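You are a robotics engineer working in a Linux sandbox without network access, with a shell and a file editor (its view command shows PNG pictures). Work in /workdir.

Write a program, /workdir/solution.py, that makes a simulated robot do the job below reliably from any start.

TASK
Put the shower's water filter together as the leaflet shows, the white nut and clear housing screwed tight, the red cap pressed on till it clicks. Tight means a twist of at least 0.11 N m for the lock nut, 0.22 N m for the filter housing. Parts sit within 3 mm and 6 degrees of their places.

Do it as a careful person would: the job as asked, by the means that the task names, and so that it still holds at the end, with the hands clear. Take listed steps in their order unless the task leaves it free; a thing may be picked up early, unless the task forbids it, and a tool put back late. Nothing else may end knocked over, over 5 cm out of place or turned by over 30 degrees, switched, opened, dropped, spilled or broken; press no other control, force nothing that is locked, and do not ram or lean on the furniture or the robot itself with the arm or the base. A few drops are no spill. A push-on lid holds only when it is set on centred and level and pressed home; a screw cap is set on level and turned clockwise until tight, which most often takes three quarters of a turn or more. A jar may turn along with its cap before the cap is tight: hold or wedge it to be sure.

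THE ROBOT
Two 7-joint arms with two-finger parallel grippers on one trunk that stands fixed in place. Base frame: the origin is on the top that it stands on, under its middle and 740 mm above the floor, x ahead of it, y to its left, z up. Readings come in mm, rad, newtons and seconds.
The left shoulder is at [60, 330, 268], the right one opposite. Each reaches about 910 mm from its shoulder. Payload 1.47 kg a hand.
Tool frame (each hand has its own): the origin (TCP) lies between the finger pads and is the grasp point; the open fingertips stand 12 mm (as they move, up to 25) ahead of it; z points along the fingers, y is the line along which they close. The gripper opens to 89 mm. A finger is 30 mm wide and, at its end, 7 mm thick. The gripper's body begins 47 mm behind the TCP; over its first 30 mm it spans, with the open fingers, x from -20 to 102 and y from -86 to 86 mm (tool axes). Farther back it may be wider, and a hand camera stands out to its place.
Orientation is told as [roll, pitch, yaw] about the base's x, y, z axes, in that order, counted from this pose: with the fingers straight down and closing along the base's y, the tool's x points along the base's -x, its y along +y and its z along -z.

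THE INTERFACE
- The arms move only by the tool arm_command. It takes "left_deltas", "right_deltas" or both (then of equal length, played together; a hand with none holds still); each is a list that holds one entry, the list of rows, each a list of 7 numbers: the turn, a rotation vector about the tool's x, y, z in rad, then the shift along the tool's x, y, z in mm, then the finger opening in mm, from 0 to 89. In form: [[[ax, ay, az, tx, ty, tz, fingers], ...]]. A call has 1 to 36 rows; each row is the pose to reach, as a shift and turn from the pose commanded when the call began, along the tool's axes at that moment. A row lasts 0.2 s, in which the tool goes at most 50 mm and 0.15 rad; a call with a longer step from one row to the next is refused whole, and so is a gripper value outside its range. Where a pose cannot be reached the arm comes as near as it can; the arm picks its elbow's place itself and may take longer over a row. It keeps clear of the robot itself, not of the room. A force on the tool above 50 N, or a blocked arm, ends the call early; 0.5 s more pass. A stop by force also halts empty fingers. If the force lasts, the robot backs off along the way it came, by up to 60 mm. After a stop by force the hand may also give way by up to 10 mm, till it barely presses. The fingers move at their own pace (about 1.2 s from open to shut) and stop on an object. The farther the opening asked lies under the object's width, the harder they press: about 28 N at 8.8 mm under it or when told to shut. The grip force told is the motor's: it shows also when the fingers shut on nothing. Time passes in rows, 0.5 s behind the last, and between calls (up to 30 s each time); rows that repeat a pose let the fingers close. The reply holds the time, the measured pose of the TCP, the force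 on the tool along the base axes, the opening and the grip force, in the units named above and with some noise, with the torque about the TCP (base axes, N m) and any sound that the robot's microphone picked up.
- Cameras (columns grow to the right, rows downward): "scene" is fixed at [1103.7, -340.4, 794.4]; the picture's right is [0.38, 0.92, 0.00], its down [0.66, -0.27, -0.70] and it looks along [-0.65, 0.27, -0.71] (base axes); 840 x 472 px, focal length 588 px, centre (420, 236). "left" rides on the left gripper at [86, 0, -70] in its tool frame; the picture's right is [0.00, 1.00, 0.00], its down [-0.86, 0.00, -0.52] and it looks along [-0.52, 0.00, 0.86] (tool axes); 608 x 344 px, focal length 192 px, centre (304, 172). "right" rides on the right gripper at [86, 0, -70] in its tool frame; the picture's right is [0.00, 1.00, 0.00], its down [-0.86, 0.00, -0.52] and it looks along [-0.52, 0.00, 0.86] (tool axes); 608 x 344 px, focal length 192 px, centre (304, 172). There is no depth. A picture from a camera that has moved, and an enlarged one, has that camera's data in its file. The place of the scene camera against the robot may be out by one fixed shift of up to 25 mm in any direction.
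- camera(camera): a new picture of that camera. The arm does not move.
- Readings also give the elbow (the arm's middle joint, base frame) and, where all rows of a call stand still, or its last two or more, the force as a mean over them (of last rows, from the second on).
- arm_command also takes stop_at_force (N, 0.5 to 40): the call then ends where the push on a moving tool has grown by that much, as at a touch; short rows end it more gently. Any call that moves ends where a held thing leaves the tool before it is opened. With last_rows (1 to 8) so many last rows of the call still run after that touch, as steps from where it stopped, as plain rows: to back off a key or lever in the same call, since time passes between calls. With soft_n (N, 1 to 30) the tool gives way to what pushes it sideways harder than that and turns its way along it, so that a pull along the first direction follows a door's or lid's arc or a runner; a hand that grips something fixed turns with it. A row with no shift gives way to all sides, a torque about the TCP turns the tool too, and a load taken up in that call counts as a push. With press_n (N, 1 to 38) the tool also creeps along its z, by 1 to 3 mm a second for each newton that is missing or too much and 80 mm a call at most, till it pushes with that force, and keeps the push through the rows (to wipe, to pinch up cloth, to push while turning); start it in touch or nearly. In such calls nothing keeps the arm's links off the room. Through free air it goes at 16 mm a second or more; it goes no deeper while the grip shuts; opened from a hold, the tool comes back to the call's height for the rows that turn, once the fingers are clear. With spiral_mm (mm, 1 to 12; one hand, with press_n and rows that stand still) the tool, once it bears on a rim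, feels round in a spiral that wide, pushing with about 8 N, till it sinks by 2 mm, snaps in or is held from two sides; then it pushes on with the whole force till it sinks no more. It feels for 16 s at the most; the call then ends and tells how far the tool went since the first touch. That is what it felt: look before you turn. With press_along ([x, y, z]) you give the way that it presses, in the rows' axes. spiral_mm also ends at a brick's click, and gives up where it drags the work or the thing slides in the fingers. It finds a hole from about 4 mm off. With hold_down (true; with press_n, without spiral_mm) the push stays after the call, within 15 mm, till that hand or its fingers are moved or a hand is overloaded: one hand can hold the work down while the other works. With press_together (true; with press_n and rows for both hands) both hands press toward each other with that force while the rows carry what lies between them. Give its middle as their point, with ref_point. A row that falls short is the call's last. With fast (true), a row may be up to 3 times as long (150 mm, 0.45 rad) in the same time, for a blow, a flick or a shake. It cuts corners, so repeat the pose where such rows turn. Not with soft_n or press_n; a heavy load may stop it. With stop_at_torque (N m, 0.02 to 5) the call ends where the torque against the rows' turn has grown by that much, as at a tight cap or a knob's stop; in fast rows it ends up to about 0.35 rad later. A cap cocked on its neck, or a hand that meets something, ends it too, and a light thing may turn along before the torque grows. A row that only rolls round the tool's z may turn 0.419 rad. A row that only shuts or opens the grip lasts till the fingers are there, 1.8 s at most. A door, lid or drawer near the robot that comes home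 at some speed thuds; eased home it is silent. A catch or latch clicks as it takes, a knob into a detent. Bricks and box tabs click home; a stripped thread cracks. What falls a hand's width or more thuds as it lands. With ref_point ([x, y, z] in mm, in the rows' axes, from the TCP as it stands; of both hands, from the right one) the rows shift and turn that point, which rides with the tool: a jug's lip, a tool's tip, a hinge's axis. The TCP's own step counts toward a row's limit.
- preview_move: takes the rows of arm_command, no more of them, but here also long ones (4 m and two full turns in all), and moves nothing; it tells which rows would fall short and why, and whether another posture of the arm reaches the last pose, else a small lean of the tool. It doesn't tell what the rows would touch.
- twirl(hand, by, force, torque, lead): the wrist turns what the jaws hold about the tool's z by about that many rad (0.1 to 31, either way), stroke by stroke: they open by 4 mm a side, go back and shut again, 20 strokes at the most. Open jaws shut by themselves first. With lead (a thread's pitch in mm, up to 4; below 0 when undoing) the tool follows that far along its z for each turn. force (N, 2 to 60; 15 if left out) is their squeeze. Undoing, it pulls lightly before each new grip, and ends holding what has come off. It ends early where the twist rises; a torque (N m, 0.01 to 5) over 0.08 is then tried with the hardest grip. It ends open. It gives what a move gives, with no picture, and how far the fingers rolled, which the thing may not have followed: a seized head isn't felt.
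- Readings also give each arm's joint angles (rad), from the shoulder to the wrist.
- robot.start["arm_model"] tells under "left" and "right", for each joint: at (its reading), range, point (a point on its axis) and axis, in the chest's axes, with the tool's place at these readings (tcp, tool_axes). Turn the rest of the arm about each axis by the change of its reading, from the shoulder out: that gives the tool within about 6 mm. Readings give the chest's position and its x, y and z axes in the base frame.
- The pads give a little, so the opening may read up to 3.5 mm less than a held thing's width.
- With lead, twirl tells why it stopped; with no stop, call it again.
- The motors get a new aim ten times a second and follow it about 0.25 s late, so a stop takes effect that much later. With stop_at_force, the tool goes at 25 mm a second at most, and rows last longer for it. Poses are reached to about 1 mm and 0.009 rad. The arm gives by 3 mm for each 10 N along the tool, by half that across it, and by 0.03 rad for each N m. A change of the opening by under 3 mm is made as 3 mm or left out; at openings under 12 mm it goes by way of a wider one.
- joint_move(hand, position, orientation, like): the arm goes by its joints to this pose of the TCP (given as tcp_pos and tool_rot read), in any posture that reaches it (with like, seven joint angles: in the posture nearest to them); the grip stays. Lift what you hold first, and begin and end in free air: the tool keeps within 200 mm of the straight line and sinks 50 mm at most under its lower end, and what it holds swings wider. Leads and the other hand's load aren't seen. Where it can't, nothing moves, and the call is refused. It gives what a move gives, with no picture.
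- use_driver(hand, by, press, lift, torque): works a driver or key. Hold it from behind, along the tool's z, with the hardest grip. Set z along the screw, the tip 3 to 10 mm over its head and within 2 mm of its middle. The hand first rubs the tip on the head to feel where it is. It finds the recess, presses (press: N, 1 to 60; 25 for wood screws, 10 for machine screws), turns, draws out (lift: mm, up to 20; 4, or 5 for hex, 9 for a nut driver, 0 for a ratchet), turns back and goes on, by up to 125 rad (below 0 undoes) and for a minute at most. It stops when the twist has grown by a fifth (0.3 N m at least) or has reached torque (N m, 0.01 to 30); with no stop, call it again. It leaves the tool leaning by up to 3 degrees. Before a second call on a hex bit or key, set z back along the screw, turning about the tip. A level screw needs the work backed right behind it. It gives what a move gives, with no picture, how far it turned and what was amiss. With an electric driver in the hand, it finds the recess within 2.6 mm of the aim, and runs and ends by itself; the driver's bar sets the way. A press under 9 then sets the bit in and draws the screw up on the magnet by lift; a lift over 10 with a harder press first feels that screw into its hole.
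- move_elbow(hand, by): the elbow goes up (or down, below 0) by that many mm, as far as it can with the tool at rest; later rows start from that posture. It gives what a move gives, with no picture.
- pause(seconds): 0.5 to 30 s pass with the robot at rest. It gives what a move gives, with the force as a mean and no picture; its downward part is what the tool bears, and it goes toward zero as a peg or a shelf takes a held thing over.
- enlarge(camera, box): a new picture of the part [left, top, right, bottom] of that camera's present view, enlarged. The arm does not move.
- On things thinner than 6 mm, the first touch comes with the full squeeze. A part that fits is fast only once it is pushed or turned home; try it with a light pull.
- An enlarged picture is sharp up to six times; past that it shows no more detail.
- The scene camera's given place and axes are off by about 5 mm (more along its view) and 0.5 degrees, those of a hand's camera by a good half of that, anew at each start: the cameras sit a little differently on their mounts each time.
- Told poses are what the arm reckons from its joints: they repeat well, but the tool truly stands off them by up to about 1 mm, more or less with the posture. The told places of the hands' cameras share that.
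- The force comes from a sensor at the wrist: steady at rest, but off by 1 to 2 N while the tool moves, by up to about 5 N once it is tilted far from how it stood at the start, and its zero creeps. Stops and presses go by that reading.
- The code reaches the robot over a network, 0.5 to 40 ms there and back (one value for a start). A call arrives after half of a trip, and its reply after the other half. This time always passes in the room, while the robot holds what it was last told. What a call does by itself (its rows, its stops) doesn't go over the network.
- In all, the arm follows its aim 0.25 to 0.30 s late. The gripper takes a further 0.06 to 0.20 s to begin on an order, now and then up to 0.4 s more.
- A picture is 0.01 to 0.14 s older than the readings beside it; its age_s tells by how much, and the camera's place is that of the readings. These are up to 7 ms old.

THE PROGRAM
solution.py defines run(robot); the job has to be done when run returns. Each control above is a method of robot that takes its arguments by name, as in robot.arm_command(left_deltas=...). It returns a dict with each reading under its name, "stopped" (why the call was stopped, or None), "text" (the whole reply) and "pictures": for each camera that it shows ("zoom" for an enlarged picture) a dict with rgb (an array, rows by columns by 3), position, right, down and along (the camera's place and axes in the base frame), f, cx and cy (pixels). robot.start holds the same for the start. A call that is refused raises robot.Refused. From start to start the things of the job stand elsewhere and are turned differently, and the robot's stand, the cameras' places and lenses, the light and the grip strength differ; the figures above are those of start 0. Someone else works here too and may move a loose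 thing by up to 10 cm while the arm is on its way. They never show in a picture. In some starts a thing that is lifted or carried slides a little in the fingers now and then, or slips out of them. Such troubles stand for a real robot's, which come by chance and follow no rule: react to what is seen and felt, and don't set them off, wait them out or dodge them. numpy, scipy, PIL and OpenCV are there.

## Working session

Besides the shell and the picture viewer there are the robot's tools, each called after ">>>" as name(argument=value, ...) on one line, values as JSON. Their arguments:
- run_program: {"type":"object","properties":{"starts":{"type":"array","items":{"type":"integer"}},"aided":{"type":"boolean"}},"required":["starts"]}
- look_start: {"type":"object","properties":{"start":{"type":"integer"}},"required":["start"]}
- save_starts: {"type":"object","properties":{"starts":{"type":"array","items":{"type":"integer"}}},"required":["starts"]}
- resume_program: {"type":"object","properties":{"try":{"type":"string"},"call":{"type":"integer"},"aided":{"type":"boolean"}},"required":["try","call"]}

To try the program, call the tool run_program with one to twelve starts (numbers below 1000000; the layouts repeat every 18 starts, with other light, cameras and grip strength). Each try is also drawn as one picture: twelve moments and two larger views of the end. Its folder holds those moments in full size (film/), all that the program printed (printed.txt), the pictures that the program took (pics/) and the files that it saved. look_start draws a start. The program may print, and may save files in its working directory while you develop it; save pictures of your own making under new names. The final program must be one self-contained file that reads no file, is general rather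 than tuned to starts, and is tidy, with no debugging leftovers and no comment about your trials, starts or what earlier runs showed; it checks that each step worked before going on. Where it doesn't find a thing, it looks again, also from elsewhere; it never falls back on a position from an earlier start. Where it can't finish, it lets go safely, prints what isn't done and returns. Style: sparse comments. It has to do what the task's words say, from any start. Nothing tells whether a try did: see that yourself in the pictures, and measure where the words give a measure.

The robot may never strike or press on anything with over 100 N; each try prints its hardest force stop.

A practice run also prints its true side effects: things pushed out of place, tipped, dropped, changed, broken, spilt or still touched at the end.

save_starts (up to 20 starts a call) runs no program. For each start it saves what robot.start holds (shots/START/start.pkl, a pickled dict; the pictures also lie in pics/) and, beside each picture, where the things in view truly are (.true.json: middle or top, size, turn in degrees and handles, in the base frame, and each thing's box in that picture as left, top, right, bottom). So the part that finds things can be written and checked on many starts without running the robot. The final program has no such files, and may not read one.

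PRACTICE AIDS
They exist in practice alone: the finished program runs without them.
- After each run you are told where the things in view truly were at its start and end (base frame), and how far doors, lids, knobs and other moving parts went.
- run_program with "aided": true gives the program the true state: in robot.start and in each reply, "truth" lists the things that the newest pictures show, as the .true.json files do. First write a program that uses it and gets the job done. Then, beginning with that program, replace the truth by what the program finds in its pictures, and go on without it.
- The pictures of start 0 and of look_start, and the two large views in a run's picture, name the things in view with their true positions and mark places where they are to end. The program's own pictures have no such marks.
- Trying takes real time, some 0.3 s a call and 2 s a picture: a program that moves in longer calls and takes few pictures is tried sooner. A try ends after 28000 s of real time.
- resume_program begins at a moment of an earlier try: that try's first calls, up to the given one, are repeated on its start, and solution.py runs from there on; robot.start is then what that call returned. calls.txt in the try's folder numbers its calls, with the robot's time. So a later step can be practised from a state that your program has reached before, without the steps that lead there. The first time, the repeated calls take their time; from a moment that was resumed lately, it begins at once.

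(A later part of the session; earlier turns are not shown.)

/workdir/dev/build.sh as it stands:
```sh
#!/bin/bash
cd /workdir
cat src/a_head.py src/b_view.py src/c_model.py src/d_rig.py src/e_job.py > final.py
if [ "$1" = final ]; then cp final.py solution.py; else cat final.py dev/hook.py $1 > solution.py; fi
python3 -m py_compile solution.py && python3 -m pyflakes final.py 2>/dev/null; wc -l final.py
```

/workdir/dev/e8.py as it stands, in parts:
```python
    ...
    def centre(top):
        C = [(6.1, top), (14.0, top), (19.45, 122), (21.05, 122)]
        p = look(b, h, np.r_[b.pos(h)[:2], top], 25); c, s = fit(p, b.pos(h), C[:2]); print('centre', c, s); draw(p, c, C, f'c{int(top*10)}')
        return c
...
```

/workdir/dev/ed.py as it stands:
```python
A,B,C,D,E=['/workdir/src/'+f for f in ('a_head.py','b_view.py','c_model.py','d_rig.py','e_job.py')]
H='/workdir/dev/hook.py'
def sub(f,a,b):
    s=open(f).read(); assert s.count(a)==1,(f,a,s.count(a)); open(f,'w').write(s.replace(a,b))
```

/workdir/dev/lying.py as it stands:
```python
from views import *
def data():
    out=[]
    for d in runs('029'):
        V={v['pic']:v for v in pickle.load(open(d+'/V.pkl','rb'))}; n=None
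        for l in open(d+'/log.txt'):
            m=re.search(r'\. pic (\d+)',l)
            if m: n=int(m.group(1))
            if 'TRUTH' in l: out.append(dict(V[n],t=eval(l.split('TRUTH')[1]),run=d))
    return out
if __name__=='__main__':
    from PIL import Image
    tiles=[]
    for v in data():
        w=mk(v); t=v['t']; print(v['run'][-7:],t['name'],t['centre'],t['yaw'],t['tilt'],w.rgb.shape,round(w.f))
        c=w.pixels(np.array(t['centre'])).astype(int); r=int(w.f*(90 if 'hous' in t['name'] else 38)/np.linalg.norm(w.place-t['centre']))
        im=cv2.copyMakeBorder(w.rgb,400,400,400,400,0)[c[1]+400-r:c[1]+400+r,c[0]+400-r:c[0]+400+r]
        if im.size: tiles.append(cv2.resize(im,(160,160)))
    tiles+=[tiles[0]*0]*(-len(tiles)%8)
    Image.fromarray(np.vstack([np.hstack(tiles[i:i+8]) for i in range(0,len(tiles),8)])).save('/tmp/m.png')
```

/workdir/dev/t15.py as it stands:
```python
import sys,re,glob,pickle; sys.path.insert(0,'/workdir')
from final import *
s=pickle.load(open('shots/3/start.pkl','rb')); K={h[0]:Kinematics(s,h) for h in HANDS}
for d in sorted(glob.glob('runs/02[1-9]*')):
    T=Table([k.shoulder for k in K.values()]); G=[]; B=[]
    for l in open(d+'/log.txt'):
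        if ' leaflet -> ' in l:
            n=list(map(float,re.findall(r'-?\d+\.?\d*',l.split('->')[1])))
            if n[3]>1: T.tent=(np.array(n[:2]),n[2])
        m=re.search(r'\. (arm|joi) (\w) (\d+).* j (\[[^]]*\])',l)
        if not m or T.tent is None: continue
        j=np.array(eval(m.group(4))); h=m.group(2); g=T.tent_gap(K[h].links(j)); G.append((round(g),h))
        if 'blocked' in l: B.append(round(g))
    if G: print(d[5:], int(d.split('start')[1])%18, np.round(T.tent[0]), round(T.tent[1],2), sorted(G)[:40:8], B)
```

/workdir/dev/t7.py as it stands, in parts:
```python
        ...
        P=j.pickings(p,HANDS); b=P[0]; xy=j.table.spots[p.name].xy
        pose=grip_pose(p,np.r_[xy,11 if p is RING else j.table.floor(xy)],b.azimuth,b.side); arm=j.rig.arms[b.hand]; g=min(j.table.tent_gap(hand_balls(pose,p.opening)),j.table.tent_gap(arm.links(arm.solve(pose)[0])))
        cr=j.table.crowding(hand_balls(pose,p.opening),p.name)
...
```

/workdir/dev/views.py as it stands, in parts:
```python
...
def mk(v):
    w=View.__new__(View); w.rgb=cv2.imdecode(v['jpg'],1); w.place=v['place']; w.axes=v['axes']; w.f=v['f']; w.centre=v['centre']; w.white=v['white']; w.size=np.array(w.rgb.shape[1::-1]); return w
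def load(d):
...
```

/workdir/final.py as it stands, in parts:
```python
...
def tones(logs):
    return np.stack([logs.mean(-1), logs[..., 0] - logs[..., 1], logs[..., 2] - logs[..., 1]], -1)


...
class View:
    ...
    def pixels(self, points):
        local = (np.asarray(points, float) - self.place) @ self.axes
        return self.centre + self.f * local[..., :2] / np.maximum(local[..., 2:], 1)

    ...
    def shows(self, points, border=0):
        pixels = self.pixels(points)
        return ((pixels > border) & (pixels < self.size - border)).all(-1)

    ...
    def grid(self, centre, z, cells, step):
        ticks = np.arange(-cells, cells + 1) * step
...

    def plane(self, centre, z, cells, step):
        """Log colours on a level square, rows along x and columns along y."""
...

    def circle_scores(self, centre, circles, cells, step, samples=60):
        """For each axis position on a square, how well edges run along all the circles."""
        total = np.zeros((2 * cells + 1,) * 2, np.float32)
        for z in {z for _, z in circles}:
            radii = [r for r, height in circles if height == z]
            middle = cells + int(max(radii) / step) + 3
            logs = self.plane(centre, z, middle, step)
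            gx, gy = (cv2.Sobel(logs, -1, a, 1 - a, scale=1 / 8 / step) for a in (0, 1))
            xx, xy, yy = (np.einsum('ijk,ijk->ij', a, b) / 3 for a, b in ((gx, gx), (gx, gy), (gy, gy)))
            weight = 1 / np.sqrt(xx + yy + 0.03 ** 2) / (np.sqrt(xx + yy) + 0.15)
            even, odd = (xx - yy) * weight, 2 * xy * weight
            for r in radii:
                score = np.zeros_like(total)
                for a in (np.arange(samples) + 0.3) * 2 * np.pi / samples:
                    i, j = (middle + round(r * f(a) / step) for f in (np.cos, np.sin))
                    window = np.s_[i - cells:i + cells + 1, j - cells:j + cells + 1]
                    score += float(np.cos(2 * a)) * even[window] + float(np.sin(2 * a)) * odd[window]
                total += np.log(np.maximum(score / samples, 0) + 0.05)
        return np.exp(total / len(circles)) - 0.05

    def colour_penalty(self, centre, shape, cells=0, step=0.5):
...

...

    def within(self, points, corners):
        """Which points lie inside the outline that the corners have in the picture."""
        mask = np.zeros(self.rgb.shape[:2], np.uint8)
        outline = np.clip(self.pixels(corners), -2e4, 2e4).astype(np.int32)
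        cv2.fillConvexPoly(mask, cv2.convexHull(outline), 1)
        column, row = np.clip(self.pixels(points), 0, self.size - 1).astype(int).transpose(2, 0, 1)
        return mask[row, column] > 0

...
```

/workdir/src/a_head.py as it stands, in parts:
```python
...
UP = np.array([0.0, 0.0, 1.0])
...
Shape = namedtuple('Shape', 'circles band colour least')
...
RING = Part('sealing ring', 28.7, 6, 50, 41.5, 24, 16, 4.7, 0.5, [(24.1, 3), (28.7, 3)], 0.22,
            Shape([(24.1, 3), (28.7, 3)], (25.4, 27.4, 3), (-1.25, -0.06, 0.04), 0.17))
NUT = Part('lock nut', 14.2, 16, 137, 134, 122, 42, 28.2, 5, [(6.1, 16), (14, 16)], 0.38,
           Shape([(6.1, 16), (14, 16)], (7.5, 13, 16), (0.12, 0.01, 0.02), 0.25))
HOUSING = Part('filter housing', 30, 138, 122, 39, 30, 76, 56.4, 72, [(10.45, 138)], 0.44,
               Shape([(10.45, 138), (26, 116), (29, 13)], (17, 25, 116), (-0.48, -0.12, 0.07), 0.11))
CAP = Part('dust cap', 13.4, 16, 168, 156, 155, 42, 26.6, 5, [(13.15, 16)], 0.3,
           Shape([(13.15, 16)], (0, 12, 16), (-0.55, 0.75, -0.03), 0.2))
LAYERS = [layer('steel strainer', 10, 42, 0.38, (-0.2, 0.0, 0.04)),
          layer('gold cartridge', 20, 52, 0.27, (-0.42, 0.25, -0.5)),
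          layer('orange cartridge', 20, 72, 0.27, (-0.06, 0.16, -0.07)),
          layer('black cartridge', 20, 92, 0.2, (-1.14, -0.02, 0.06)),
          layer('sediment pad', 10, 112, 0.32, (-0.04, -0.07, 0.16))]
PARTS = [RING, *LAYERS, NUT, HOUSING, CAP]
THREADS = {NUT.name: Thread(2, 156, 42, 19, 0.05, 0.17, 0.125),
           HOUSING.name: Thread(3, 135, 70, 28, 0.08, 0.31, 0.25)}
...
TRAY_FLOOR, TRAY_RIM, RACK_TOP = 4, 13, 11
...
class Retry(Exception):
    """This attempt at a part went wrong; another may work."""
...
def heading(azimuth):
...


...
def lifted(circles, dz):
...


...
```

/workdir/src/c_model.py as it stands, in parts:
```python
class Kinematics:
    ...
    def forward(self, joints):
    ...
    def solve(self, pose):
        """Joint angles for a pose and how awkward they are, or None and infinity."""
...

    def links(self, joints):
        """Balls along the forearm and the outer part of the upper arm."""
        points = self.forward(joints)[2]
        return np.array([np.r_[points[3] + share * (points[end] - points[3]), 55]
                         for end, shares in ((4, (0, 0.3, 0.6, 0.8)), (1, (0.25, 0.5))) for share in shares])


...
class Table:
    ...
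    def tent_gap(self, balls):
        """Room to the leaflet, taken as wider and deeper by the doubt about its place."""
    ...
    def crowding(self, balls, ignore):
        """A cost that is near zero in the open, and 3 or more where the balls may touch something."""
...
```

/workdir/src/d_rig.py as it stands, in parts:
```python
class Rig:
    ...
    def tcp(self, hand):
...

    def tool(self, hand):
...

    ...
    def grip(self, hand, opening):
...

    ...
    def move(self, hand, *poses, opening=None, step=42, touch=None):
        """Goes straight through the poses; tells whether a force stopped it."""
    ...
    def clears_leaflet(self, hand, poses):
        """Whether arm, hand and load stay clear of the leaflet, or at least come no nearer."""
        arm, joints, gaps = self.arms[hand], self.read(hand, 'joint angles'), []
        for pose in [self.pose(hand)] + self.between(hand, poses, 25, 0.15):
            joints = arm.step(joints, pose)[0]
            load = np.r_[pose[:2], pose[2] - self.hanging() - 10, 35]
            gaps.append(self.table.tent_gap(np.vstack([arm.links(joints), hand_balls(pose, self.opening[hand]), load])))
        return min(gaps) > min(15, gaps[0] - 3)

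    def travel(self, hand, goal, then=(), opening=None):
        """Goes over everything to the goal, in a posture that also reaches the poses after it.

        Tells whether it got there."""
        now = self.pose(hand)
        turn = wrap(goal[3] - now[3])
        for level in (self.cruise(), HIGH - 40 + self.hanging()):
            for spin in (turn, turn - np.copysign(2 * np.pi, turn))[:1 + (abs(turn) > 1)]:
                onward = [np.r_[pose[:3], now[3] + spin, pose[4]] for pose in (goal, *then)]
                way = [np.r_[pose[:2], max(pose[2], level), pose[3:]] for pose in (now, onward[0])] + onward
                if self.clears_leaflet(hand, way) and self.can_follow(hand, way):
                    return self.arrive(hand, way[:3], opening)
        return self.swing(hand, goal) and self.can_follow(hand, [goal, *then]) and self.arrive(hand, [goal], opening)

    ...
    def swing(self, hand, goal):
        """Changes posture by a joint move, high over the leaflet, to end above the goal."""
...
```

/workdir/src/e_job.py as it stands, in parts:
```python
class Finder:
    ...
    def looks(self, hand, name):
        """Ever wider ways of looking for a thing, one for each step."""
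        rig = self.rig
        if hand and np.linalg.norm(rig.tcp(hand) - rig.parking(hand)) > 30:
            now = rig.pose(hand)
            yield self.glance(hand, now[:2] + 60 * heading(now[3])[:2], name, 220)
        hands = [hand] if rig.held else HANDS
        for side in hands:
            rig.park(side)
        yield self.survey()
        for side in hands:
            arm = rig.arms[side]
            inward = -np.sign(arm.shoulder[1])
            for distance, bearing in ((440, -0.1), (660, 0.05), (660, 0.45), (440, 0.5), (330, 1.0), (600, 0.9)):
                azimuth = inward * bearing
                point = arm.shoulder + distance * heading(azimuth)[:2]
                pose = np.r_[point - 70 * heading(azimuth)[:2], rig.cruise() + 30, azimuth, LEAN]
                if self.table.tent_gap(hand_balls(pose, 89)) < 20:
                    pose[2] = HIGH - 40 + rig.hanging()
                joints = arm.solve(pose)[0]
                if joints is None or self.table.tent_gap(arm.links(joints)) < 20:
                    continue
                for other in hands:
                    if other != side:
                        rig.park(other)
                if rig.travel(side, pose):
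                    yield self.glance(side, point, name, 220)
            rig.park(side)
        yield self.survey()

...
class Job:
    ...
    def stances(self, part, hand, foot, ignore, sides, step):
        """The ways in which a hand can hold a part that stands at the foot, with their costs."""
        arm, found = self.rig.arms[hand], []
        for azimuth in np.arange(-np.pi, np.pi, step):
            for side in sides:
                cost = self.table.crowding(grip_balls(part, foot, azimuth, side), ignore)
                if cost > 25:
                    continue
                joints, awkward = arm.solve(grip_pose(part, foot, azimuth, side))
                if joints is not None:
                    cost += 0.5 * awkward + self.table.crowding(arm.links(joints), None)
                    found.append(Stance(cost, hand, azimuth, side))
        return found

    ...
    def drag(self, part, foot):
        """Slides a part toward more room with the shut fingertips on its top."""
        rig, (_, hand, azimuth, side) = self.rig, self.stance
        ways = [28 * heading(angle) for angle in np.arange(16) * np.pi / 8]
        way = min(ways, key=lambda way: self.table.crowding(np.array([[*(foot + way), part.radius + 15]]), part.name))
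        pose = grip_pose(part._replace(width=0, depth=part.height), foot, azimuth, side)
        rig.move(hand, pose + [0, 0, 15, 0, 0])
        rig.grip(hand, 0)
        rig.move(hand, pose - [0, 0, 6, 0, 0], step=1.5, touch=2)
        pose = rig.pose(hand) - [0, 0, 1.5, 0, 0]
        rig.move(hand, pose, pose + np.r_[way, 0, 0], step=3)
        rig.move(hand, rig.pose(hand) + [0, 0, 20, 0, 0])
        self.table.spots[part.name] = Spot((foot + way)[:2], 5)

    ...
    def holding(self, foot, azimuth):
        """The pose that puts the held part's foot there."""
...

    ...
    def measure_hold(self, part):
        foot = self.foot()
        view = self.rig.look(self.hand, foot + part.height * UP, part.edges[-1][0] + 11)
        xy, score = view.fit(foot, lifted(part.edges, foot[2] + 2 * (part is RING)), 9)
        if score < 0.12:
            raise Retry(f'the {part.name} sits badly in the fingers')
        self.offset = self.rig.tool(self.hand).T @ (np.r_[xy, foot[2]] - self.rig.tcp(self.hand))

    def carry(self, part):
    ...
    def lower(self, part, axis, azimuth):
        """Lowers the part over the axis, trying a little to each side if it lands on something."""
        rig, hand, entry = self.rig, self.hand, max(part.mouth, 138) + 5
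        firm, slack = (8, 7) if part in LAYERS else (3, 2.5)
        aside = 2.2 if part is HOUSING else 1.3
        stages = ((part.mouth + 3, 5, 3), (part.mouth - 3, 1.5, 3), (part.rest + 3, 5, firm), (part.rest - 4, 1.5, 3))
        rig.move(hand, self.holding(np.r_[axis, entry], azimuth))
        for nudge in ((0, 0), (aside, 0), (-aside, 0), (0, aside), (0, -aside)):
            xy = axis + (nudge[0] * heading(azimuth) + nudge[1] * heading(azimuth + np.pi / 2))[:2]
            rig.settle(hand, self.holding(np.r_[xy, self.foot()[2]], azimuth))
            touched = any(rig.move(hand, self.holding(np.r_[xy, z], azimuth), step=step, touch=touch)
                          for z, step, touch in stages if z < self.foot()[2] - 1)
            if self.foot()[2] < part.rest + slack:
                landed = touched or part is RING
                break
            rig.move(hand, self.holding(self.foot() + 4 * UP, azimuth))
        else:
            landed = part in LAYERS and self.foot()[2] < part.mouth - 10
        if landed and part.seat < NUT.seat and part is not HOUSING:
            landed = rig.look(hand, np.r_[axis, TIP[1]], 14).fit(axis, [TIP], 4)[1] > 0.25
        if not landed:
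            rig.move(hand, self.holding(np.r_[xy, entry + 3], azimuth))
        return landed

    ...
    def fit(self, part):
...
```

```bash
cd /workdir/dev && cat > /tmp/p.py <<'E'
from ed import *
sub(C,'''    def links(self, joints):
        """Balls along the forearm and the outer part of the upper arm."""
        points = self.forward(joints)[2]
        return np.array([np.r_[points[3] + share * (points[end] - points[3]), 55]
                         for end, shares in ((4, (0, 0.3, 0.6, 0.8)), (1, (0.25, 0.5))) for share in shares])
''','''    def links(self, joints):
        """Balls along the forearm, and along the outer half of the upper arm."""
        _, shoulder, _, elbow, wrist = self.forward(joints)[2][:5]
        return [np.array([np.r_[elbow + share * (end - elbow), 55] for share in shares])
                for end, shares in ((wrist, (0, 0.3, 0.6, 0.8)), (shoulder, (0.25, 0.5)))]
''')
sub(D,"np.vstack([arm.links(joints), hand_balls","np.vstack([*arm.links(joints), hand_balls")
sub(E,"self.table.tent_gap(arm.links(joints)) < 20","self.table.tent_gap(np.vstack(arm.links(joints))) < 20")
sub(E,"""                    cost += 0.5 * awkward + self.table.crowding(arm.links(joints), None)
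""","""                    forearm, upper_arm = arm.links(joints)
                    cost += 0.5 * awkward + self.table.crowding(forearm, None) + 8 * (self.table.tent_gap(upper_arm) < 15)
""")
sub(D,"""        return self.swing(hand, goal) and""","""        if any(self.arms[hand].solve(pose)[0] is None for pose in (goal, *then)):
            return False
        return self.swing(hand, goal) and""")
# drag straddles the hole
sub(E,'''        """Slides a part toward more room with the shut fingertips on its top."""''','''        """Slides a part toward more room with the fingertips on its top, to either side of its hole."""''')
sub(E,'''        rig.move(hand, pose + [0, 0, 15, 0, 0])
        rig.grip(hand, 0)
''','''        rig.move(hand, pose + [0, 0, 15, 0, 0])
        rig.grip(hand, 0 if part is RING else 15)
''')
sub(E,'''        xy, score = view.fit(foot, lifted(part.edges, foot[2] + 2 * (part is RING)), 9)
        if score < 0.12:
            raise Retry(f'the {part.name} sits badly in the fingers')
        self.offset = self.rig.tool(self.hand).T @ (np.r_[xy, foot[2]] - self.rig.tcp(self.hand))
''','''        slides = np.arange(-16, 4, 1.5) if part is HOUSING else [2 * (part is RING)]
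        (xy, score), slide = max(((view.fit(foot, lifted(part.edges, foot[2] + dz), 9), dz) for dz in slides),
                                 key=lambda fit: fit[0][1])
        if score < 0.12:
            raise Retry(f'the {part.name} sits badly in the fingers')
        foot = np.r_[xy, foot[2] + min(slide + 1.5, 0)]
        self.offset = self.rig.tool(self.hand).T @ (foot - self.rig.tcp(self.hand))
''')
sub(E,'''        firm, slack = (8, 7) if part in LAYERS else (3, 2.5)
        aside = 2.2 if part is HOUSING else 1.3
        stages = ((part.mouth + 3, 5, 3), (part.mouth - 3, 1.5, 3), (part.rest + 3, 5, firm), (part.rest - 4, 1.5, 3))
        rig.move(hand, self.holding(np.r_[axis, entry], azimuth))
''','''        firm, slack, aside = (8, 7, 1.3) if part in LAYERS else (3, 4.5, 2.2) if part is HOUSING else (3, 2.5, 1.3)
        stages = ((part.mouth + 3, 5, 3), (part.mouth - 3, 1.5, 3), (part.rest + 3, 5, firm), (part.rest - slack - 1.5, 1.5, 3))
        rig.move(hand, *(self.holding(np.r_[xy, entry], azimuth) for xy in (self.foot()[:2], axis)))
''')
E
PYTHONPATH=. python3 /tmp/p.py; cd ..; dev/build.sh; sed -i 's/arm.links(arm.solve(pose)\[0\])/np.vstack(arm.links(arm.solve(pose)[0]))/' dev/t7.py; sed -i 's/K\[h\].links(j)/np.vstack(K[h].links(j))/' dev/t15.py; for s in 2 12 17 1 8 9 13 14; do python3 dev/t7.py $s & done; wait
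```

```text
1267 final.py
2 seal r 2.1>2.1 c3.1/0.1 g121 | stee r 2.1>2.1 c1.8/0.1 g92 | gold r 2.1>2.1 c1.7/0.0 g206 | oran r 2.1>2.1 c1.6/0.0 g149 | blac r 2.1>2.1 c1.6/0.0 g156 | sedi r 0.0>1.5 c2.0/0.0 g156 | lock r 2.5>2.3 c1.8/0.1 g70 | filt r 1.8>1.8 c1.5/0.0 g68 | dust r 2.3>2.1 c1.7/0.1 g75 16
8 seal r 0.5>0.5 c2.4/0.1 g184 | stee r 2.1>2.1 c2.0/0.1 g144 | gold r 2.3>2.1 c4.9/2.3 g189 | oran r 2.3>2.1 c1.8/0.0 g195 | blac r 2.1>2.1 c1.6/0.0 g199 | sedi r 2.5>2.3 c1.8/0.0 g225 | lock r 1.6>1.5 c1.8/0.1 g84 | filt r 0.4>0.5 c1.0/0.0 g149 | dust r 0.7>0.5 c1.4/0.2 g92 17
1 seal r 0.4>0.5 c2.2/0.1 g214 | stee r 2.1>2.1 c1.8/0.1 g199 | gold r -1.9>-0.8 c3.4/0.5 g203 | oran r 2.3>2.1 c1.7/0.0 g244 | blac r 2.1>2.1 c1.6/0.0 g258 | sedi r -3.0>2.3 c3.8/0.6 g250 | lock r 1.6>1.5 c1.9/0.2 g122 | filt r 0.4>0.5 c1.0/0.0 g154 | dust r 0.7>0.5 c1.5/0.2 g113 17
9 seal r 0.5>0.5 c2.5/0.1 g195 | stee r 2.1>2.1 c1.9/0.2 g177 | gold r 2.5>2.3 c2.8/0.3 g303 | oran r 2.1>2.1 c1.8/0.0 g221 | blac r 2.1>2.1 c1.6/0.0 g240 | sedi r 2.5>2.3 c2.3/0.1 g256 | lock r 1.8>1.8 c1.9/0.3 g102 | filt r 0.4>0.2 c1.2/0.0 g130 | dust r 1.6>1.5 c1.6/0.0 g101 17
14 seal r 0.2>0.2 c2.1/0.1 ginf | stee r 2.1>2.1 c1.7/0.0 ginf | gold r -1.9>-1.8 c2.6/0.0 ginf | oran r 2.3>2.1 c1.8/0.0 ginf | blac r 2.1>2.1 c1.6/0.0 ginf | sedi r 2.6>2.1 c2.0/0.1 ginf | lock r 1.8>1.8 c2.1/0.5 ginf | filt r 0.4>0.5 c1.1/0.0 ginf | dust r 1.6>1.5 c1.5/0.0 ginf 17
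17 seal l -2.3>-2.1 c3.2/0.0 g20 | stee r 2.1>2.1 c3.1/0.2 g75 | gold r 1.8>1.8 c1.7/0.0 g204 | oran r 2.1>2.1 c1.6/0.0 g141 | blac r 2.3>2.1 c2.1/0.4 g136 | sedi r 1.8>1.8 c1.7/0.0 g265 | lock r 2.6>2.1 c2.2/0.2 g61 | filt r 1.6>1.5 c1.5/0.0 g51 | dust l -1.9>-1.8 c2.8/0.0 g68 18
13 seal l -0.9>-0.8 c2.6/0.5 g62 | stee l -1.2>-0.8 c1.2/0.3 g87 | gold l -2.3>-0.8 c1.8/0.0 g127 | oran l -2.4>-0.8 c1.7/0.1 g69 | blac l -1.2>-0.8 c1.0/0.1 g136 | sedi l -2.8>-0.8 c16.4/1.8 g111 | lock l -0.7>-0.8 c2.7/1.9 g35 | filt l -0.5>-0.8 c1.2/0.0 g70 | dust l -0.5>-0.8 c1.6/0.6 g47 18
12 seal l -2.3>-2.1 c3.3/0.0 g18 | stee l -2.6>-2.6 c2.1/0.2 g18 | gold r 0.4>0.8 c2.3/0.0 g141 | oran r 0.7>0.8 c1.1/0.0 g141 | blac r 0.7>0.8 c0.9/0.0 g133 | sedi r 0.2>0.8 c1.8/0.1 g147 | lock l -2.8>-2.1 c3.8/0.5 g41 | filt l -1.6>-1.6 c1.5/0.0 g74 | dust l -1.9>-1.8 c1.7/0.2 g56 18
```

```bash
cd /workdir/dev && cat > t17.py <<'E'
from lying import *
for v in data():
    t=v['t']
    if not 60<t['tilt']<120: continue
    w=mk(v); p=[p for p in PARTS if p.name==t['name']][0]; c=np.array(t['centre']); e=w.place-c; e/=np.linalg.norm(e)
    q=c+0.9*p.radius*UP
    print(t['name'][:6],v['run'][-7:],np.round(tones(w.plane(q,q[2],4,1.0).mean((0,1))),2),t['size'],t['yaw'],t['foot_top_z'])
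E
python3 t17.py | sort
```

```text
black  _start4 [-0.52  0.02  0.07] [43.0, 41.0, 20.0] -13.0 [-2.0, 51.0]
black  _start4 [-0.66  0.01  0.07] [43.0, 41.0, 20.0] -13.0 [-2.0, 51.0]
black  start14 [-0.63  0.    0.07] [43.0, 41.0, 20.0] -20.0 [-2.0, 51.0]
black  start14 [-0.83  0.    0.07] [43.0, 41.0, 20.0] -20.0 [-2.0, 51.0]
black  start45 [-0.51  0.01  0.07] [43.0, 41.0, 20.0] -14.0 [-5.0, 54.0]
black  start48 [-0.99  0.02  0.05] [43.0, 41.0, 20.0] -60.0 [-5.0, 54.0]
black  start48 [-1.31  0.02  0.02] [43.0, 41.0, 20.0] -60.0 [-5.0, 54.0]
dust c start45 [-0.61  0.77 -0.04] [27.0, 27.0, 16.0] 84.0 [-2.0, 36.0]
dust c start45 [-0.93  0.78 -0.03] [27.0, 27.0, 16.0] 84.0 [-2.0, 36.0]
filter start48 [-0.63 -0.16  0.09] [57.0, 56.0, 138.0] -22.0 [-4.0, 76.0]
filter start48 [-0.73 -0.16  0.1 ] [57.0, 56.0, 138.0] -22.0 [-4.0, 76.0]
gold c _start4 [-0.17  0.18 -0.44] [43.0, 41.0, 20.0] -74.0 [-9.0, 50.0]
gold c _start4 [-0.25  0.19 -0.52] [43.0, 41.0, 20.0] -74.0 [-9.0, 50.0]
gold c start48 [-0.29  0.19 -0.61] [43.0, 41.0, 20.0] 138.0 [-2.0, 51.0]
gold c start48 [-0.7   0.22 -0.65] [43.0, 41.0, 20.0] 138.0 [-2.0, 51.0]
lock n _start4 [0.02 0.03 0.02] [29.0, 28.0, 16.0] -13.0 [0.0, 36.0]
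lock n _start4 [0.03 0.02 0.02] [29.0, 28.0, 16.0] -13.0 [0.0, 36.0]
lock n start14 [0.04 0.01 0.02] [29.0, 28.0, 16.0] 167.0 [0.0, 36.0]
lock n start14 [0.09 0.01 0.02] [29.0, 28.0, 16.0] 167.0 [0.0, 36.0]
lock n start45 [0.18 0.02 0.03] [29.0, 28.0, 16.0] -14.0 [0.0, 36.0]
lock n start45 [0.21 0.02 0.03] [29.0, 28.0, 16.0] -14.0 [0.0, 36.0]
lock n start48 [-0.19  0.04 -0.02] [29.0, 28.0, 16.0] -99.0 [0.0, 36.0]
lock n start48 [0.09 0.02 0.02] [29.0, 28.0, 16.0] -99.0 [0.0, 36.0]
orange _start4 [-0.17  0.43 -0.2 ] [43.0, 41.0, 20.0] 4.0 [-2.0, 51.0]
orange _start4 [-0.37  0.52 -0.32] [43.0, 41.0, 20.0] 4.0 [-2.0, 51.0]
orange start48 [-0.46  0.59 -0.49] [43.0, 41.0, 20.0] -74.0 [-2.0, 51.0]
orange start48 [-0.5   0.59 -0.43] [43.0, 41.0, 20.0] -74.0 [-2.0, 51.0]
```

```bash
cd /workdir/dev && cat > /tmp/p.py <<'E'
from ed import *
sub(A,'''THREADS = {''','''# What shows of a part on its side: its colour, and cylinders (radius, from, to) along its axis.
FALLEN = {LAYERS[1].name: ((-0.35, 0.2, -0.55), [(21, -10, 10)]),
          LAYERS[2].name: ((-0.37, 0.53, -0.35), [(21, -10, 10)]),
          LAYERS[3].name: ((-0.85, 0.01, 0.06), [(21, -10, 10)]),
          NUT.name: ((0.05, 0.02, 0.02), [(14, -8, 8)]),
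          CAP.name: ((-0.75, 0.77, -0.03), [(13.2, -8, 8)]),
          HOUSING.name: ((-0.55, -0.13, 0.09), [(28.6, -69, 47), (10.5, 55, 69)])}
THREADS = {''')
sub(B,'''    def circle_scores(self, centre, circles, cells, step, samples=60):''','''    def edges(self, centre, z, cells, step):
        """Edge strength on a level square, times the cosine and the sine of twice the edge's normal."""
        logs = self.plane(centre, z, cells, step)
        gx, gy = (cv2.Sobel(logs, -1, a, 1 - a, scale=1 / 8 / step) for a in (0, 1))
        xx, xy, yy = (np.einsum('ijk,ijk->ij', a, b) / 3 for a, b in ((gx, gx), (gx, gy), (gy, gy)))
        weight = 1 / np.sqrt(xx + yy + 0.03 ** 2) / (np.sqrt(xx + yy) + 0.15)
        return (xx - yy) * weight, 2 * xy * weight

    def circle_scores(self, centre, circles, cells, step, samples=60):''')
sub(B,'''            logs = self.plane(centre, z, middle, step)
            gx, gy = (cv2.Sobel(logs, -1, a, 1 - a, scale=1 / 8 / step) for a in (0, 1))
            xx, xy, yy = (np.einsum('ijk,ijk->ij', a, b) / 3 for a, b in ((gx, gx), (gx, gy), (gy, gy)))
            weight = 1 / np.sqrt(xx + yy + 0.03 ** 2) / (np.sqrt(xx + yy) + 0.15)
            even, odd = (xx - yy) * weight, 2 * xy * weight
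''','''            even, odd = self.edges(centre, z, middle, step)
''')
sub(B,'''    def within(self, points, corners):''','''    def outlines(self, cylinders, middles, yaw):
        """For things on their sides: the lines of their outlines, as they show on the level of their middles."""
        along, eye = heading(yaw), (self.place - middles)[:, None]
        across = np.cross(along, eye)
        across /= np.linalg.norm(across, axis=-1, keepdims=True)
        arc = np.linspace(0.35, np.pi - 0.35, 6)[:, None]
        for radius, *ends in cylinders:
            lines = [np.linspace(*ends, 6)[:, None] * along + side * radius * across for side in (-1, 1)]
            for end, outward in zip(ends, (-1, 1)):
                bulge = np.cross(across, along) * np.sign(outward * (end - eye @ along))[..., None]
                lines.append(end * along + radius * (np.cos(arc) * across + np.sin(arc) * bulge))
            for line in lines:
                yield (middles[:, None] + line + (line - eye) * line[..., 2:] / (eye - line)[..., 2:])[..., :2]

    def fit_fallen(self, name, centre, reach, step, yaws):
        """The best middle, yaw of the top, and score for a part on its side."""
        colour, cylinders = FALLEN[name]
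        radius, cells, margin = cylinders[0][0], round(reach / step), round(100 / step)
        z = radius + TRAY_FLOOR / 2
        even, odd = self.edges(centre, z, cells + margin, step)
        middles = self.grid(centre, z, cells, step)
        penalty = self.colour_penalty(centre, Shape([], (0, 6, z + 0.7 * radius), colour, 0), cells, step)
        penalty[~self.shows(middles, 4)] = 1
        likely = np.argsort(penalty, None)[:6000]
        middles, penalty = middles.reshape(-1, 3)[likely], penalty.ravel()[likely]
        best = (centre[:2], 0, -1)
        for yaw in yaws:
            logs = []
            for line in self.outlines(cylinders, middles, yaw):
                cell = np.round(((line[:, 1:] + line[:, :-1]) / 2 - centre[:2]) / step) + cells + margin
                cell = tuple(np.clip(cell, 0, len(even) - 1).astype(int).transpose(2, 0, 1))
                twice = 2 * np.arctan2(*np.diff(line, axis=1).transpose(2, 0, 1))
                logs.append(np.log(np.maximum((np.cos(twice) * even[cell] - np.sin(twice) * odd[cell]).mean(1), 0) + 0.05))
            score = np.exp(np.mean(logs, 0)) - 0.05 - penalty
            if score.max() > best[2]:
                best = (middles[score.argmax(), :2], yaw, float(score.max()))
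        return best

    def find_fallen(self, name, centre, reach):
        long = name == HOUSING.name
        xy, yaw, _ = self.fit_fallen(name, centre, reach, 3.5 if long else 2, np.arange(0, np.pi * (1 + long), 0.09 if long else 0.13))
        return self.fit_fallen(name, xy, 6, 1, yaw + np.linspace(-0.12, 0.12, 13))

    def within(self, points, corners):''')
E
PYTHONPATH=. python3 /tmp/p.py; ./build.sh; cat > t18.py <<'E'
from lying import *
import time
from PIL import Image
tiles=[]
for v in data():
    t=v['t']; w=mk(v); c=np.array(t['centre']); reach=140 if w.f>300 else 220
    t0=time.time(); xy,yaw,sc=w.find_fallen(t['name'],v['point'],reach)
    print(t['name'][:6],v['run'][-7:],t['tilt'],np.round(xy-c[:2],1),round(sc,2),round(time.time()-t0,1))
    if 60<t['tilt']<120:
        im=cv2.resize(w.rgb,None,fx=3,fy=3); cyl=FALLEN[t['name']][1]; z=cyl[0][0]+2
        for line in w.outlines(cyl,np.r_[xy,z][None],yaw):
            cv2.polylines(im,[(3*w.pixels(np.c_[line[0],np.full(6,z)])).astype(np.int32)],False,(255,0,255))
        p=(3*w.pixels(c)).astype(int); r=3*int(w.f*(90 if 'hous' in t['name'] else 38)/np.linalg.norm(w.place-c))
        im=cv2.copyMakeBorder(im,900,900,900,900,0)[p[1]+900-r:p[1]+900+r,p[0]+900-r:p[0]+900+r]; tiles.append(cv2.resize(im,(160,160),interpolation=cv2.INTER_AREA))
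tiles+=[tiles[0]*0]*(-len(tiles)%9)
Image.fromarray(np.vstack([np.hstack(tiles[i:i+9]) for i in range(0,len(tiles),9)])).save('/tmp/m.png')
E
python3 t18.py
```

```text
1321 final.py
orange start14 180 [-44. -16.] 0.27 0.3
orange start14 180 [-44. -14.] 0.2 0.3
black  start14 90 [-1.  2.] 0.46 0.3
black  start14 90 [0. 2.] 0.53 0.3
lock n start14 90 [0.5 1.5] 0.54 0.3
lock n start14 90 [0.5 0.5] 0.34 0.3
dust c start14 180 [2.5 1.5] 0.14 0.3
dust c start14 180 [ 35.5 244.5] 0.34 0.3
gold c _start4 90 [-1. -1.] 0.38 0.3
gold c _start4 90 [ 1. -1.] 0.33 0.3
orange _start4 90 [-2.  0.] 0.47 0.3
orange _start4 90 [0. 1.] 0.33 0.3
black  _start4 90 [-2.  1.] 0.53 0.3
black  _start4 90 [0. 1.] 0.51 0.3
lock n _start4 90 [-2.5  1. ] 0.48 0.3
lock n _start4 90 [-1.5  0. ] 0.34 0.3
dust c _start4 0 [2.5 2. ] 0.17 0.3
dust c _start4 0 [-0.5  0. ] 0.27 0.3
black  start45 90 [0. 0.] 0.52 0.3
lock n start45 90 [0. 0.] 0.52 0.3
lock n start45 90 [-152.  -49.] 0.21 0.3
dust c start45 89 [0. 0.] 0.47 0.3
dust c start45 89 [1. 0.] 0.37 0.3
gold c start48 90 [ 1. -3.] 0.39 0.3
gold c start48 90 [ 1. -2.] 0.29 0.3
orange start48 90 [-1. -1.] 0.38 0.3
orange start48 90 [-1.  0.] 0.23 0.3
black  start48 90 [-78.   3.] 0.34 0.3
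black  start48 90 [ 0. -1.] 0.4 0.3
lock n start48 90 [   7. -131.] 0.19 0.3
lock n start48 90 [0. 0.] 0.4 0.3
filter start48 95 [ -77.9 -151.8] 0.08 1.6
filter start48 95 [16.6 17.7] 0.1 1.6
```

View /tmp/m.png

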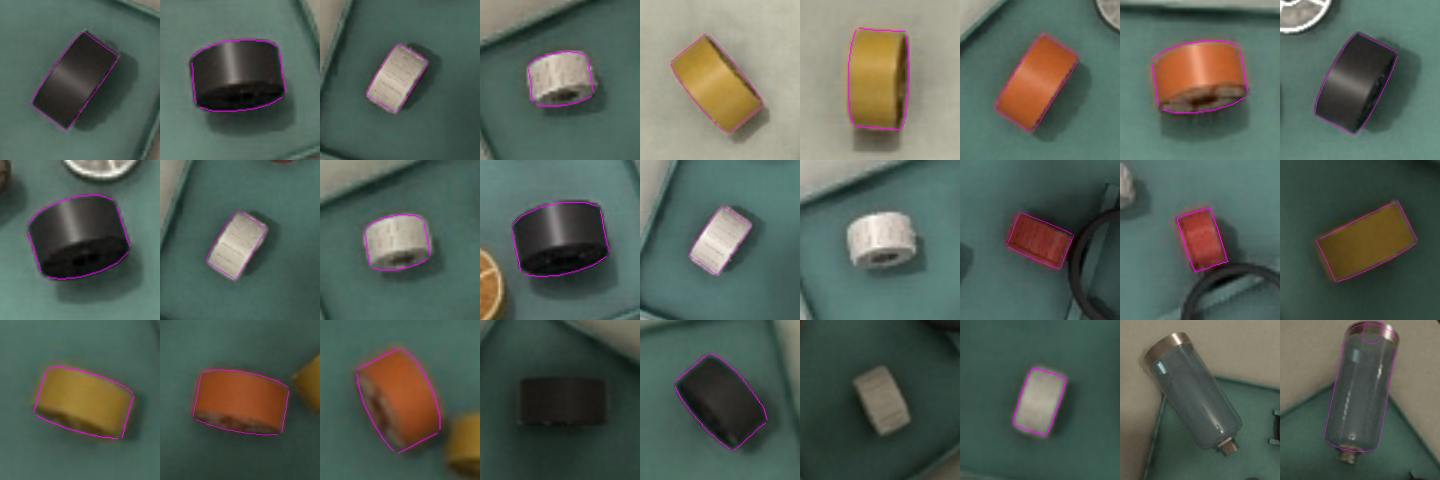

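```bash
cd /workdir/dev && cat > t19.py <<'E'
from lying import *
from PIL import Image
V=pickle.load(open('/workdir/runs/030_start55/V.pkl','rb')); c=np.array([665,-154,33.])
tiles=[]
S=[v for v in V if v['n']>=0][-20:]
for v in S:
    w=mk(v)
    if w.shows(c,30) and v['pic']>66:
        print(v['pic'],v['camera'],np.round(w.place),round(w.f),np.round(v['point']))
        tiles.append(np.clip(np.exp(w.plane(c,33,200,0.5)+w.white)-12,0,255).astype(np.uint8))
for v in data()[-2:]:
    w=mk(v); tiles.append(np.clip(np.exp(w.plane(np.array(v['t']['centre']),36,200,0.5)+w.white)-12,0,255).astype(np.uint8))
tiles=tiles[-8:]; tiles+=[tiles[0]*0]*(-len(tiles)%4)
Image.fromarray(np.vstack([np.hstack(tiles[i:i+4]) for i in range(0,len(tiles),4)])).save('/tmp/m.png')
E
python3 t19.py
```

```text
67 right [ 750. -145.  302.] 628 [ 754. -163.  142.]
68 right [ 750. -143.  361.] 252 [ 752. -105.   40.]
71 scene [1110. -403.  794.] 1366 [ 684. -156.   50.]
73 right [ 450. -366.  345.] 240 [ 498. -374.   40.]
74 right [ 670. -297.  346.] 241 [ 719. -297.   40.]
75 right [611. -62. 345.] 240 [654. -43.  40.]
76 right [ 401. -141.  344.] 240 [ 446. -119.   40.]
80 left [612.  65. 343.] 238 [654.  43.  40.]
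82 left [ 406. -101.  347.] 241 [ 433. -140.   40.]
85 scene [1110. -403.  794.] 1366 [ 685. -156.   50.]
```

View /tmp/m.png

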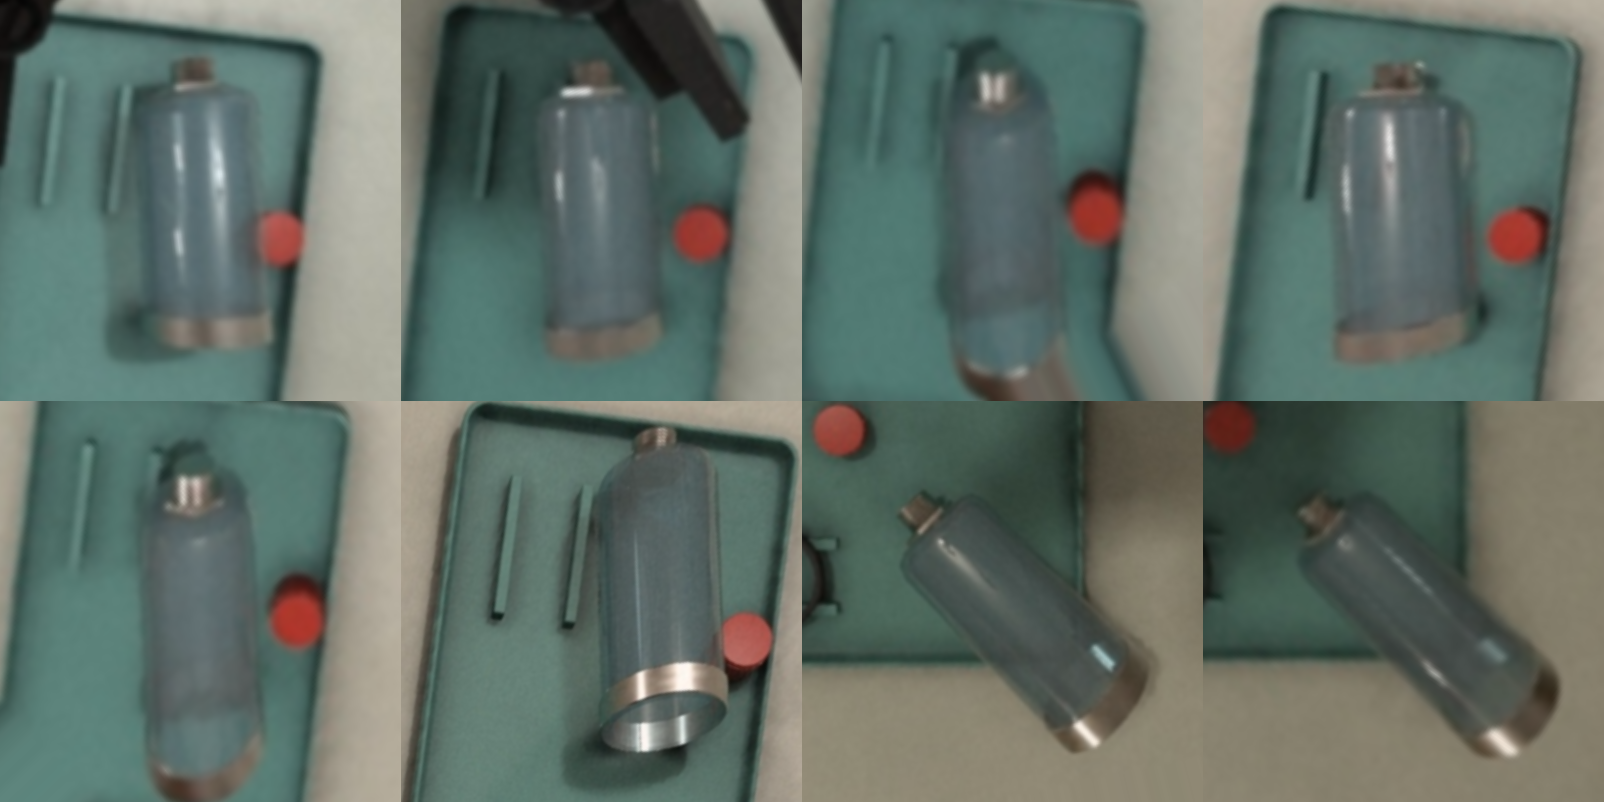

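```bash
cd /workdir/dev && cat > /tmp/p.py <<'E'
from ed import *
sub(A,"[(28.6, -69, 47), (10.5, 55, 69)]","[(28, -56, 50), (29.3, -69, -56), (10.5, 57, 69)]")
sub(B,'''        penalty[~self.shows(middles, 4)] = 1
        likely = np.argsort(penalty, None)[:6000]
        middles, penalty = middles.reshape(-1, 3)[likely], penalty.ravel()[likely]
        best = (centre[:2], 0, -1)
        for yaw in yaws:
''','''        likely = (penalty < 0.15) & self.shows(middles, 4)
        if hidden is not None:
            likely &= ~self.within(middles, hidden)
        middles, penalty = middles[likely], penalty[likely]
        best = (centre[:2], 0, -1)
        for yaw in yaws if likely.any() else ():
''')
sub(B,"def fit_fallen(self, name, centre, reach, step, yaws):","def fit_fallen(self, name, centre, reach, step, yaws, hidden=None):")
sub(B,"(0, 6, z + 0.7 * radius)","(0, 0.45 * radius, z + 0.7 * radius)")
E
PYTHONPATH=. python3 /tmp/p.py; ./build.sh; cat > t20.py <<'E'
from lying import *
import time
V=pickle.load(open('/workdir/runs/030_start55/V.pkl','rb')); c=np.array([665,-154,33.])
L=[(v,c) for v in V if v['pic']>67]+[(v,np.array(v['t']['centre'])) for v in data()[-2:]]
for v,c in L:
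    w=mk(v); t0=time.time(); xy,yaw,sc=w.find_fallen(HOUSING.name,v['point'],200)
    x2=w.fit_fallen(HOUSING.name,c,12 if v['camera']!='scene' else 40,1.5,np.arange(0,6.28,.05)) if w.shows(c,20) else (c[:2],0,0)
    print(v['pic'],v['camera'],abs(c-v['point'])[:2].max()<200,np.round(xy-c[:2]),round(yaw,2),round(sc,2),round(time.time()-t0,1),'| at truth',np.round(x2[0]-c[:2]),round(x2[1],2),round(x2[2],2))
E
python3 t20.py
```

```text
1322 final.py
68 right True [ 31. -21.] 1.73 0.07 3.7 | at truth [-3. -6.] 3.1 0.09
70 scene False [-274.   80.] 2.2 0.09 3.4 | at truth [0. 0.] 0 0
71 scene True [ 4. 44.] 5.9 0.1 5.5 | at truth [ 2. 26.] 0.05 0.09
72 scene False [-260.   98.] 2.74 0.16 3.0 | at truth [0. 0.] 0 0
73 right False [ -1. -20.] 3.19 0.05 1.9 | at truth [2. 3.] 3.15 0.09
74 right True [ 4. 13.] 6.19 0.1 3.2 | at truth [0. 0.] 3.2 0.11
75 right True [-20. -18.] 2.28 0.07 3.2 | at truth [-2.  2.] 3.25 0.08
76 right False [-37.   8.] 0.71 0.06 3.8 | at truth [ 2. -2.] 3.2 0.08
77 right False [-44.  97.] 5.63 0.04 2.4 | at truth [0. 0.] 0 0
78 left False [ 37. 565.] 0.36 -0.0 1.9 | at truth [0. 0.] 0 0
79 left False [260. 558.] 2.83 -0.03 2.8 | at truth [0. 0.] 0 0
80 left True [-31.  13.] 0.72 0.07 3.7 | at truth [ 0. -2.] 3.2 0.08
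81 left False [-111.   76.] 0.32 0.01 0.8 | at truth [0. 0.] 0 0
82 left False [-38.  13.] 0.63 0.07 3.3 | at truth [ 3. -2.] 3.2 0.1
84 scene False [-274.   84.] 2.98 0.07 3.6 | at truth [0. 0.] 0 0
85 scene True [ 4. 44.] 5.9 0.1 5.9 | at truth [ 0. 26.] 0.05 0.08
86 scene False [-260.   98.] 2.74 0.16 3.5 | at truth [0. 0.] 0 0
32 left True [ -76. -154.] 0.23 0.05 4.1 | at truth [3. 3.] 3.9 0.12
33 left True [3. 6.] 3.9 0.15 4.8 | at truth [2. 6.] 3.9 0.14
```

```bash
cd /workdir/dev && cat > t21.py <<'E'
from lying import *
from PIL import Image
V=pickle.load(open('/workdir/runs/030_start55/V.pkl','rb')); c=np.array([665,-154,33.])
L=[(v,c,3.2) for v in V if v['pic'] in (68,74,75,80,71)]+[(v,np.array(v['t']['centre']),3.9) for v in data()[-2:]]
tiles=[]
for v,c,y in L:
    w=mk(v); xy,yaw,sc=w.fit_fallen(HOUSING.name,c,8 if v['camera']!='scene' else 40,1,y+np.arange(-.2,.2,.02))
    even,odd=w.edges(xy,30,100,1); S=[]
    T=tones(w.plane(xy,30,100,1)); im=np.clip(np.stack([T[...,0]*100+160,T[...,1]*300+140,T[...,2]*700+100],-1),0,255).astype(np.uint8); im=cv2.resize(np.vstack([im[...,1],im[...,2]]),None,fx=1.2,fy=1.2); tiles.append(im)
    for line in w.outlines(FALLEN[HOUSING.name][1],np.r_[xy,30][None],yaw):
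        cell=np.round((line[:,1:]+line[:,:-1])/2-xy)+100; cell=tuple(np.clip(cell,0,200).astype(int).transpose(2,0,1)); tw=2*np.arctan2(*np.diff(line,axis=1).transpose(2,0,1))
        S.append((np.cos(tw)*even[cell]-np.sin(tw)*odd[cell]).mean())
    f=lambda s,o,z: np.round(tones(w.plane(xy+s*heading(yaw)[:2]+o*heading(yaw+1.57)[:2],z,3,1).mean((0,1))),2)
    print(v['pic'],np.round(S,2),'body',f(0,0,58),'collar',f(-62,0,58),'beside',f(0,-50,4))
Image.fromarray(np.hstack(tiles)).save('/tmp/m.png')
E
python3 t21.py
```

```text
68 [ 0.06  0.02  0.24  0.06 -0.01  0.48  0.14  0.21  0.15  0.08  0.05  0.29] body [-0.26 -0.12  0.1 ] collar [-1.18  0.    0.05] beside [-0.53 -0.23  0.04]
71 [ 0.12  0.05  0.07  0.08  0.08  0.54  0.16  0.17 -0.01  0.22 -0.06  0.21] body [-0.53 -0.18  0.11] collar [ 0.34 -0.03  0.08] beside [-0.55 -0.18  0.06]
74 [ 0.11  0.06  0.11  0.09  0.14  0.44  0.11 -0.02  0.13  0.19  0.18  0.27] body [-0.27 -0.11  0.09] collar [-0.34  0.05 -0.  ] beside [-0.51 -0.2   0.04]
75 [ 0.09  0.09  0.12  0.15  0.02  0.11  0.09  0.01  0.14 -0.09  0.49  0.16] body [-0.62 -0.16  0.09] collar [-0.64  0.07 -0.02] beside [-0.78 -0.29  0.03]
80 [ 0.09  0.01  0.1   0.07  0.19  0.3   0.1  -0.01  0.21 -0.02  0.41  0.15] body [-0.61 -0.19  0.1 ] collar [-0.58  0.07 -0.01] beside [-0.65 -0.31  0.03]
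32 [ 0.27  0.09  0.08  0.07  0.42  0.25  0.25  0.04  0.19  0.28  0.39 -0.25] body [-0.62 -0.15  0.09] collar [-0.66  0.07 -0.03] beside [-0.94 -0.31  0.02]
33 [0.18 0.17 0.19 0.15 0.41 0.34 0.23 0.05 0.22 0.09 0.06 0.17] body [-0.72 -0.16  0.1 ] collar [-0.8   0.07 -0.03] beside [-1.02 -0.33  0.  ]
```

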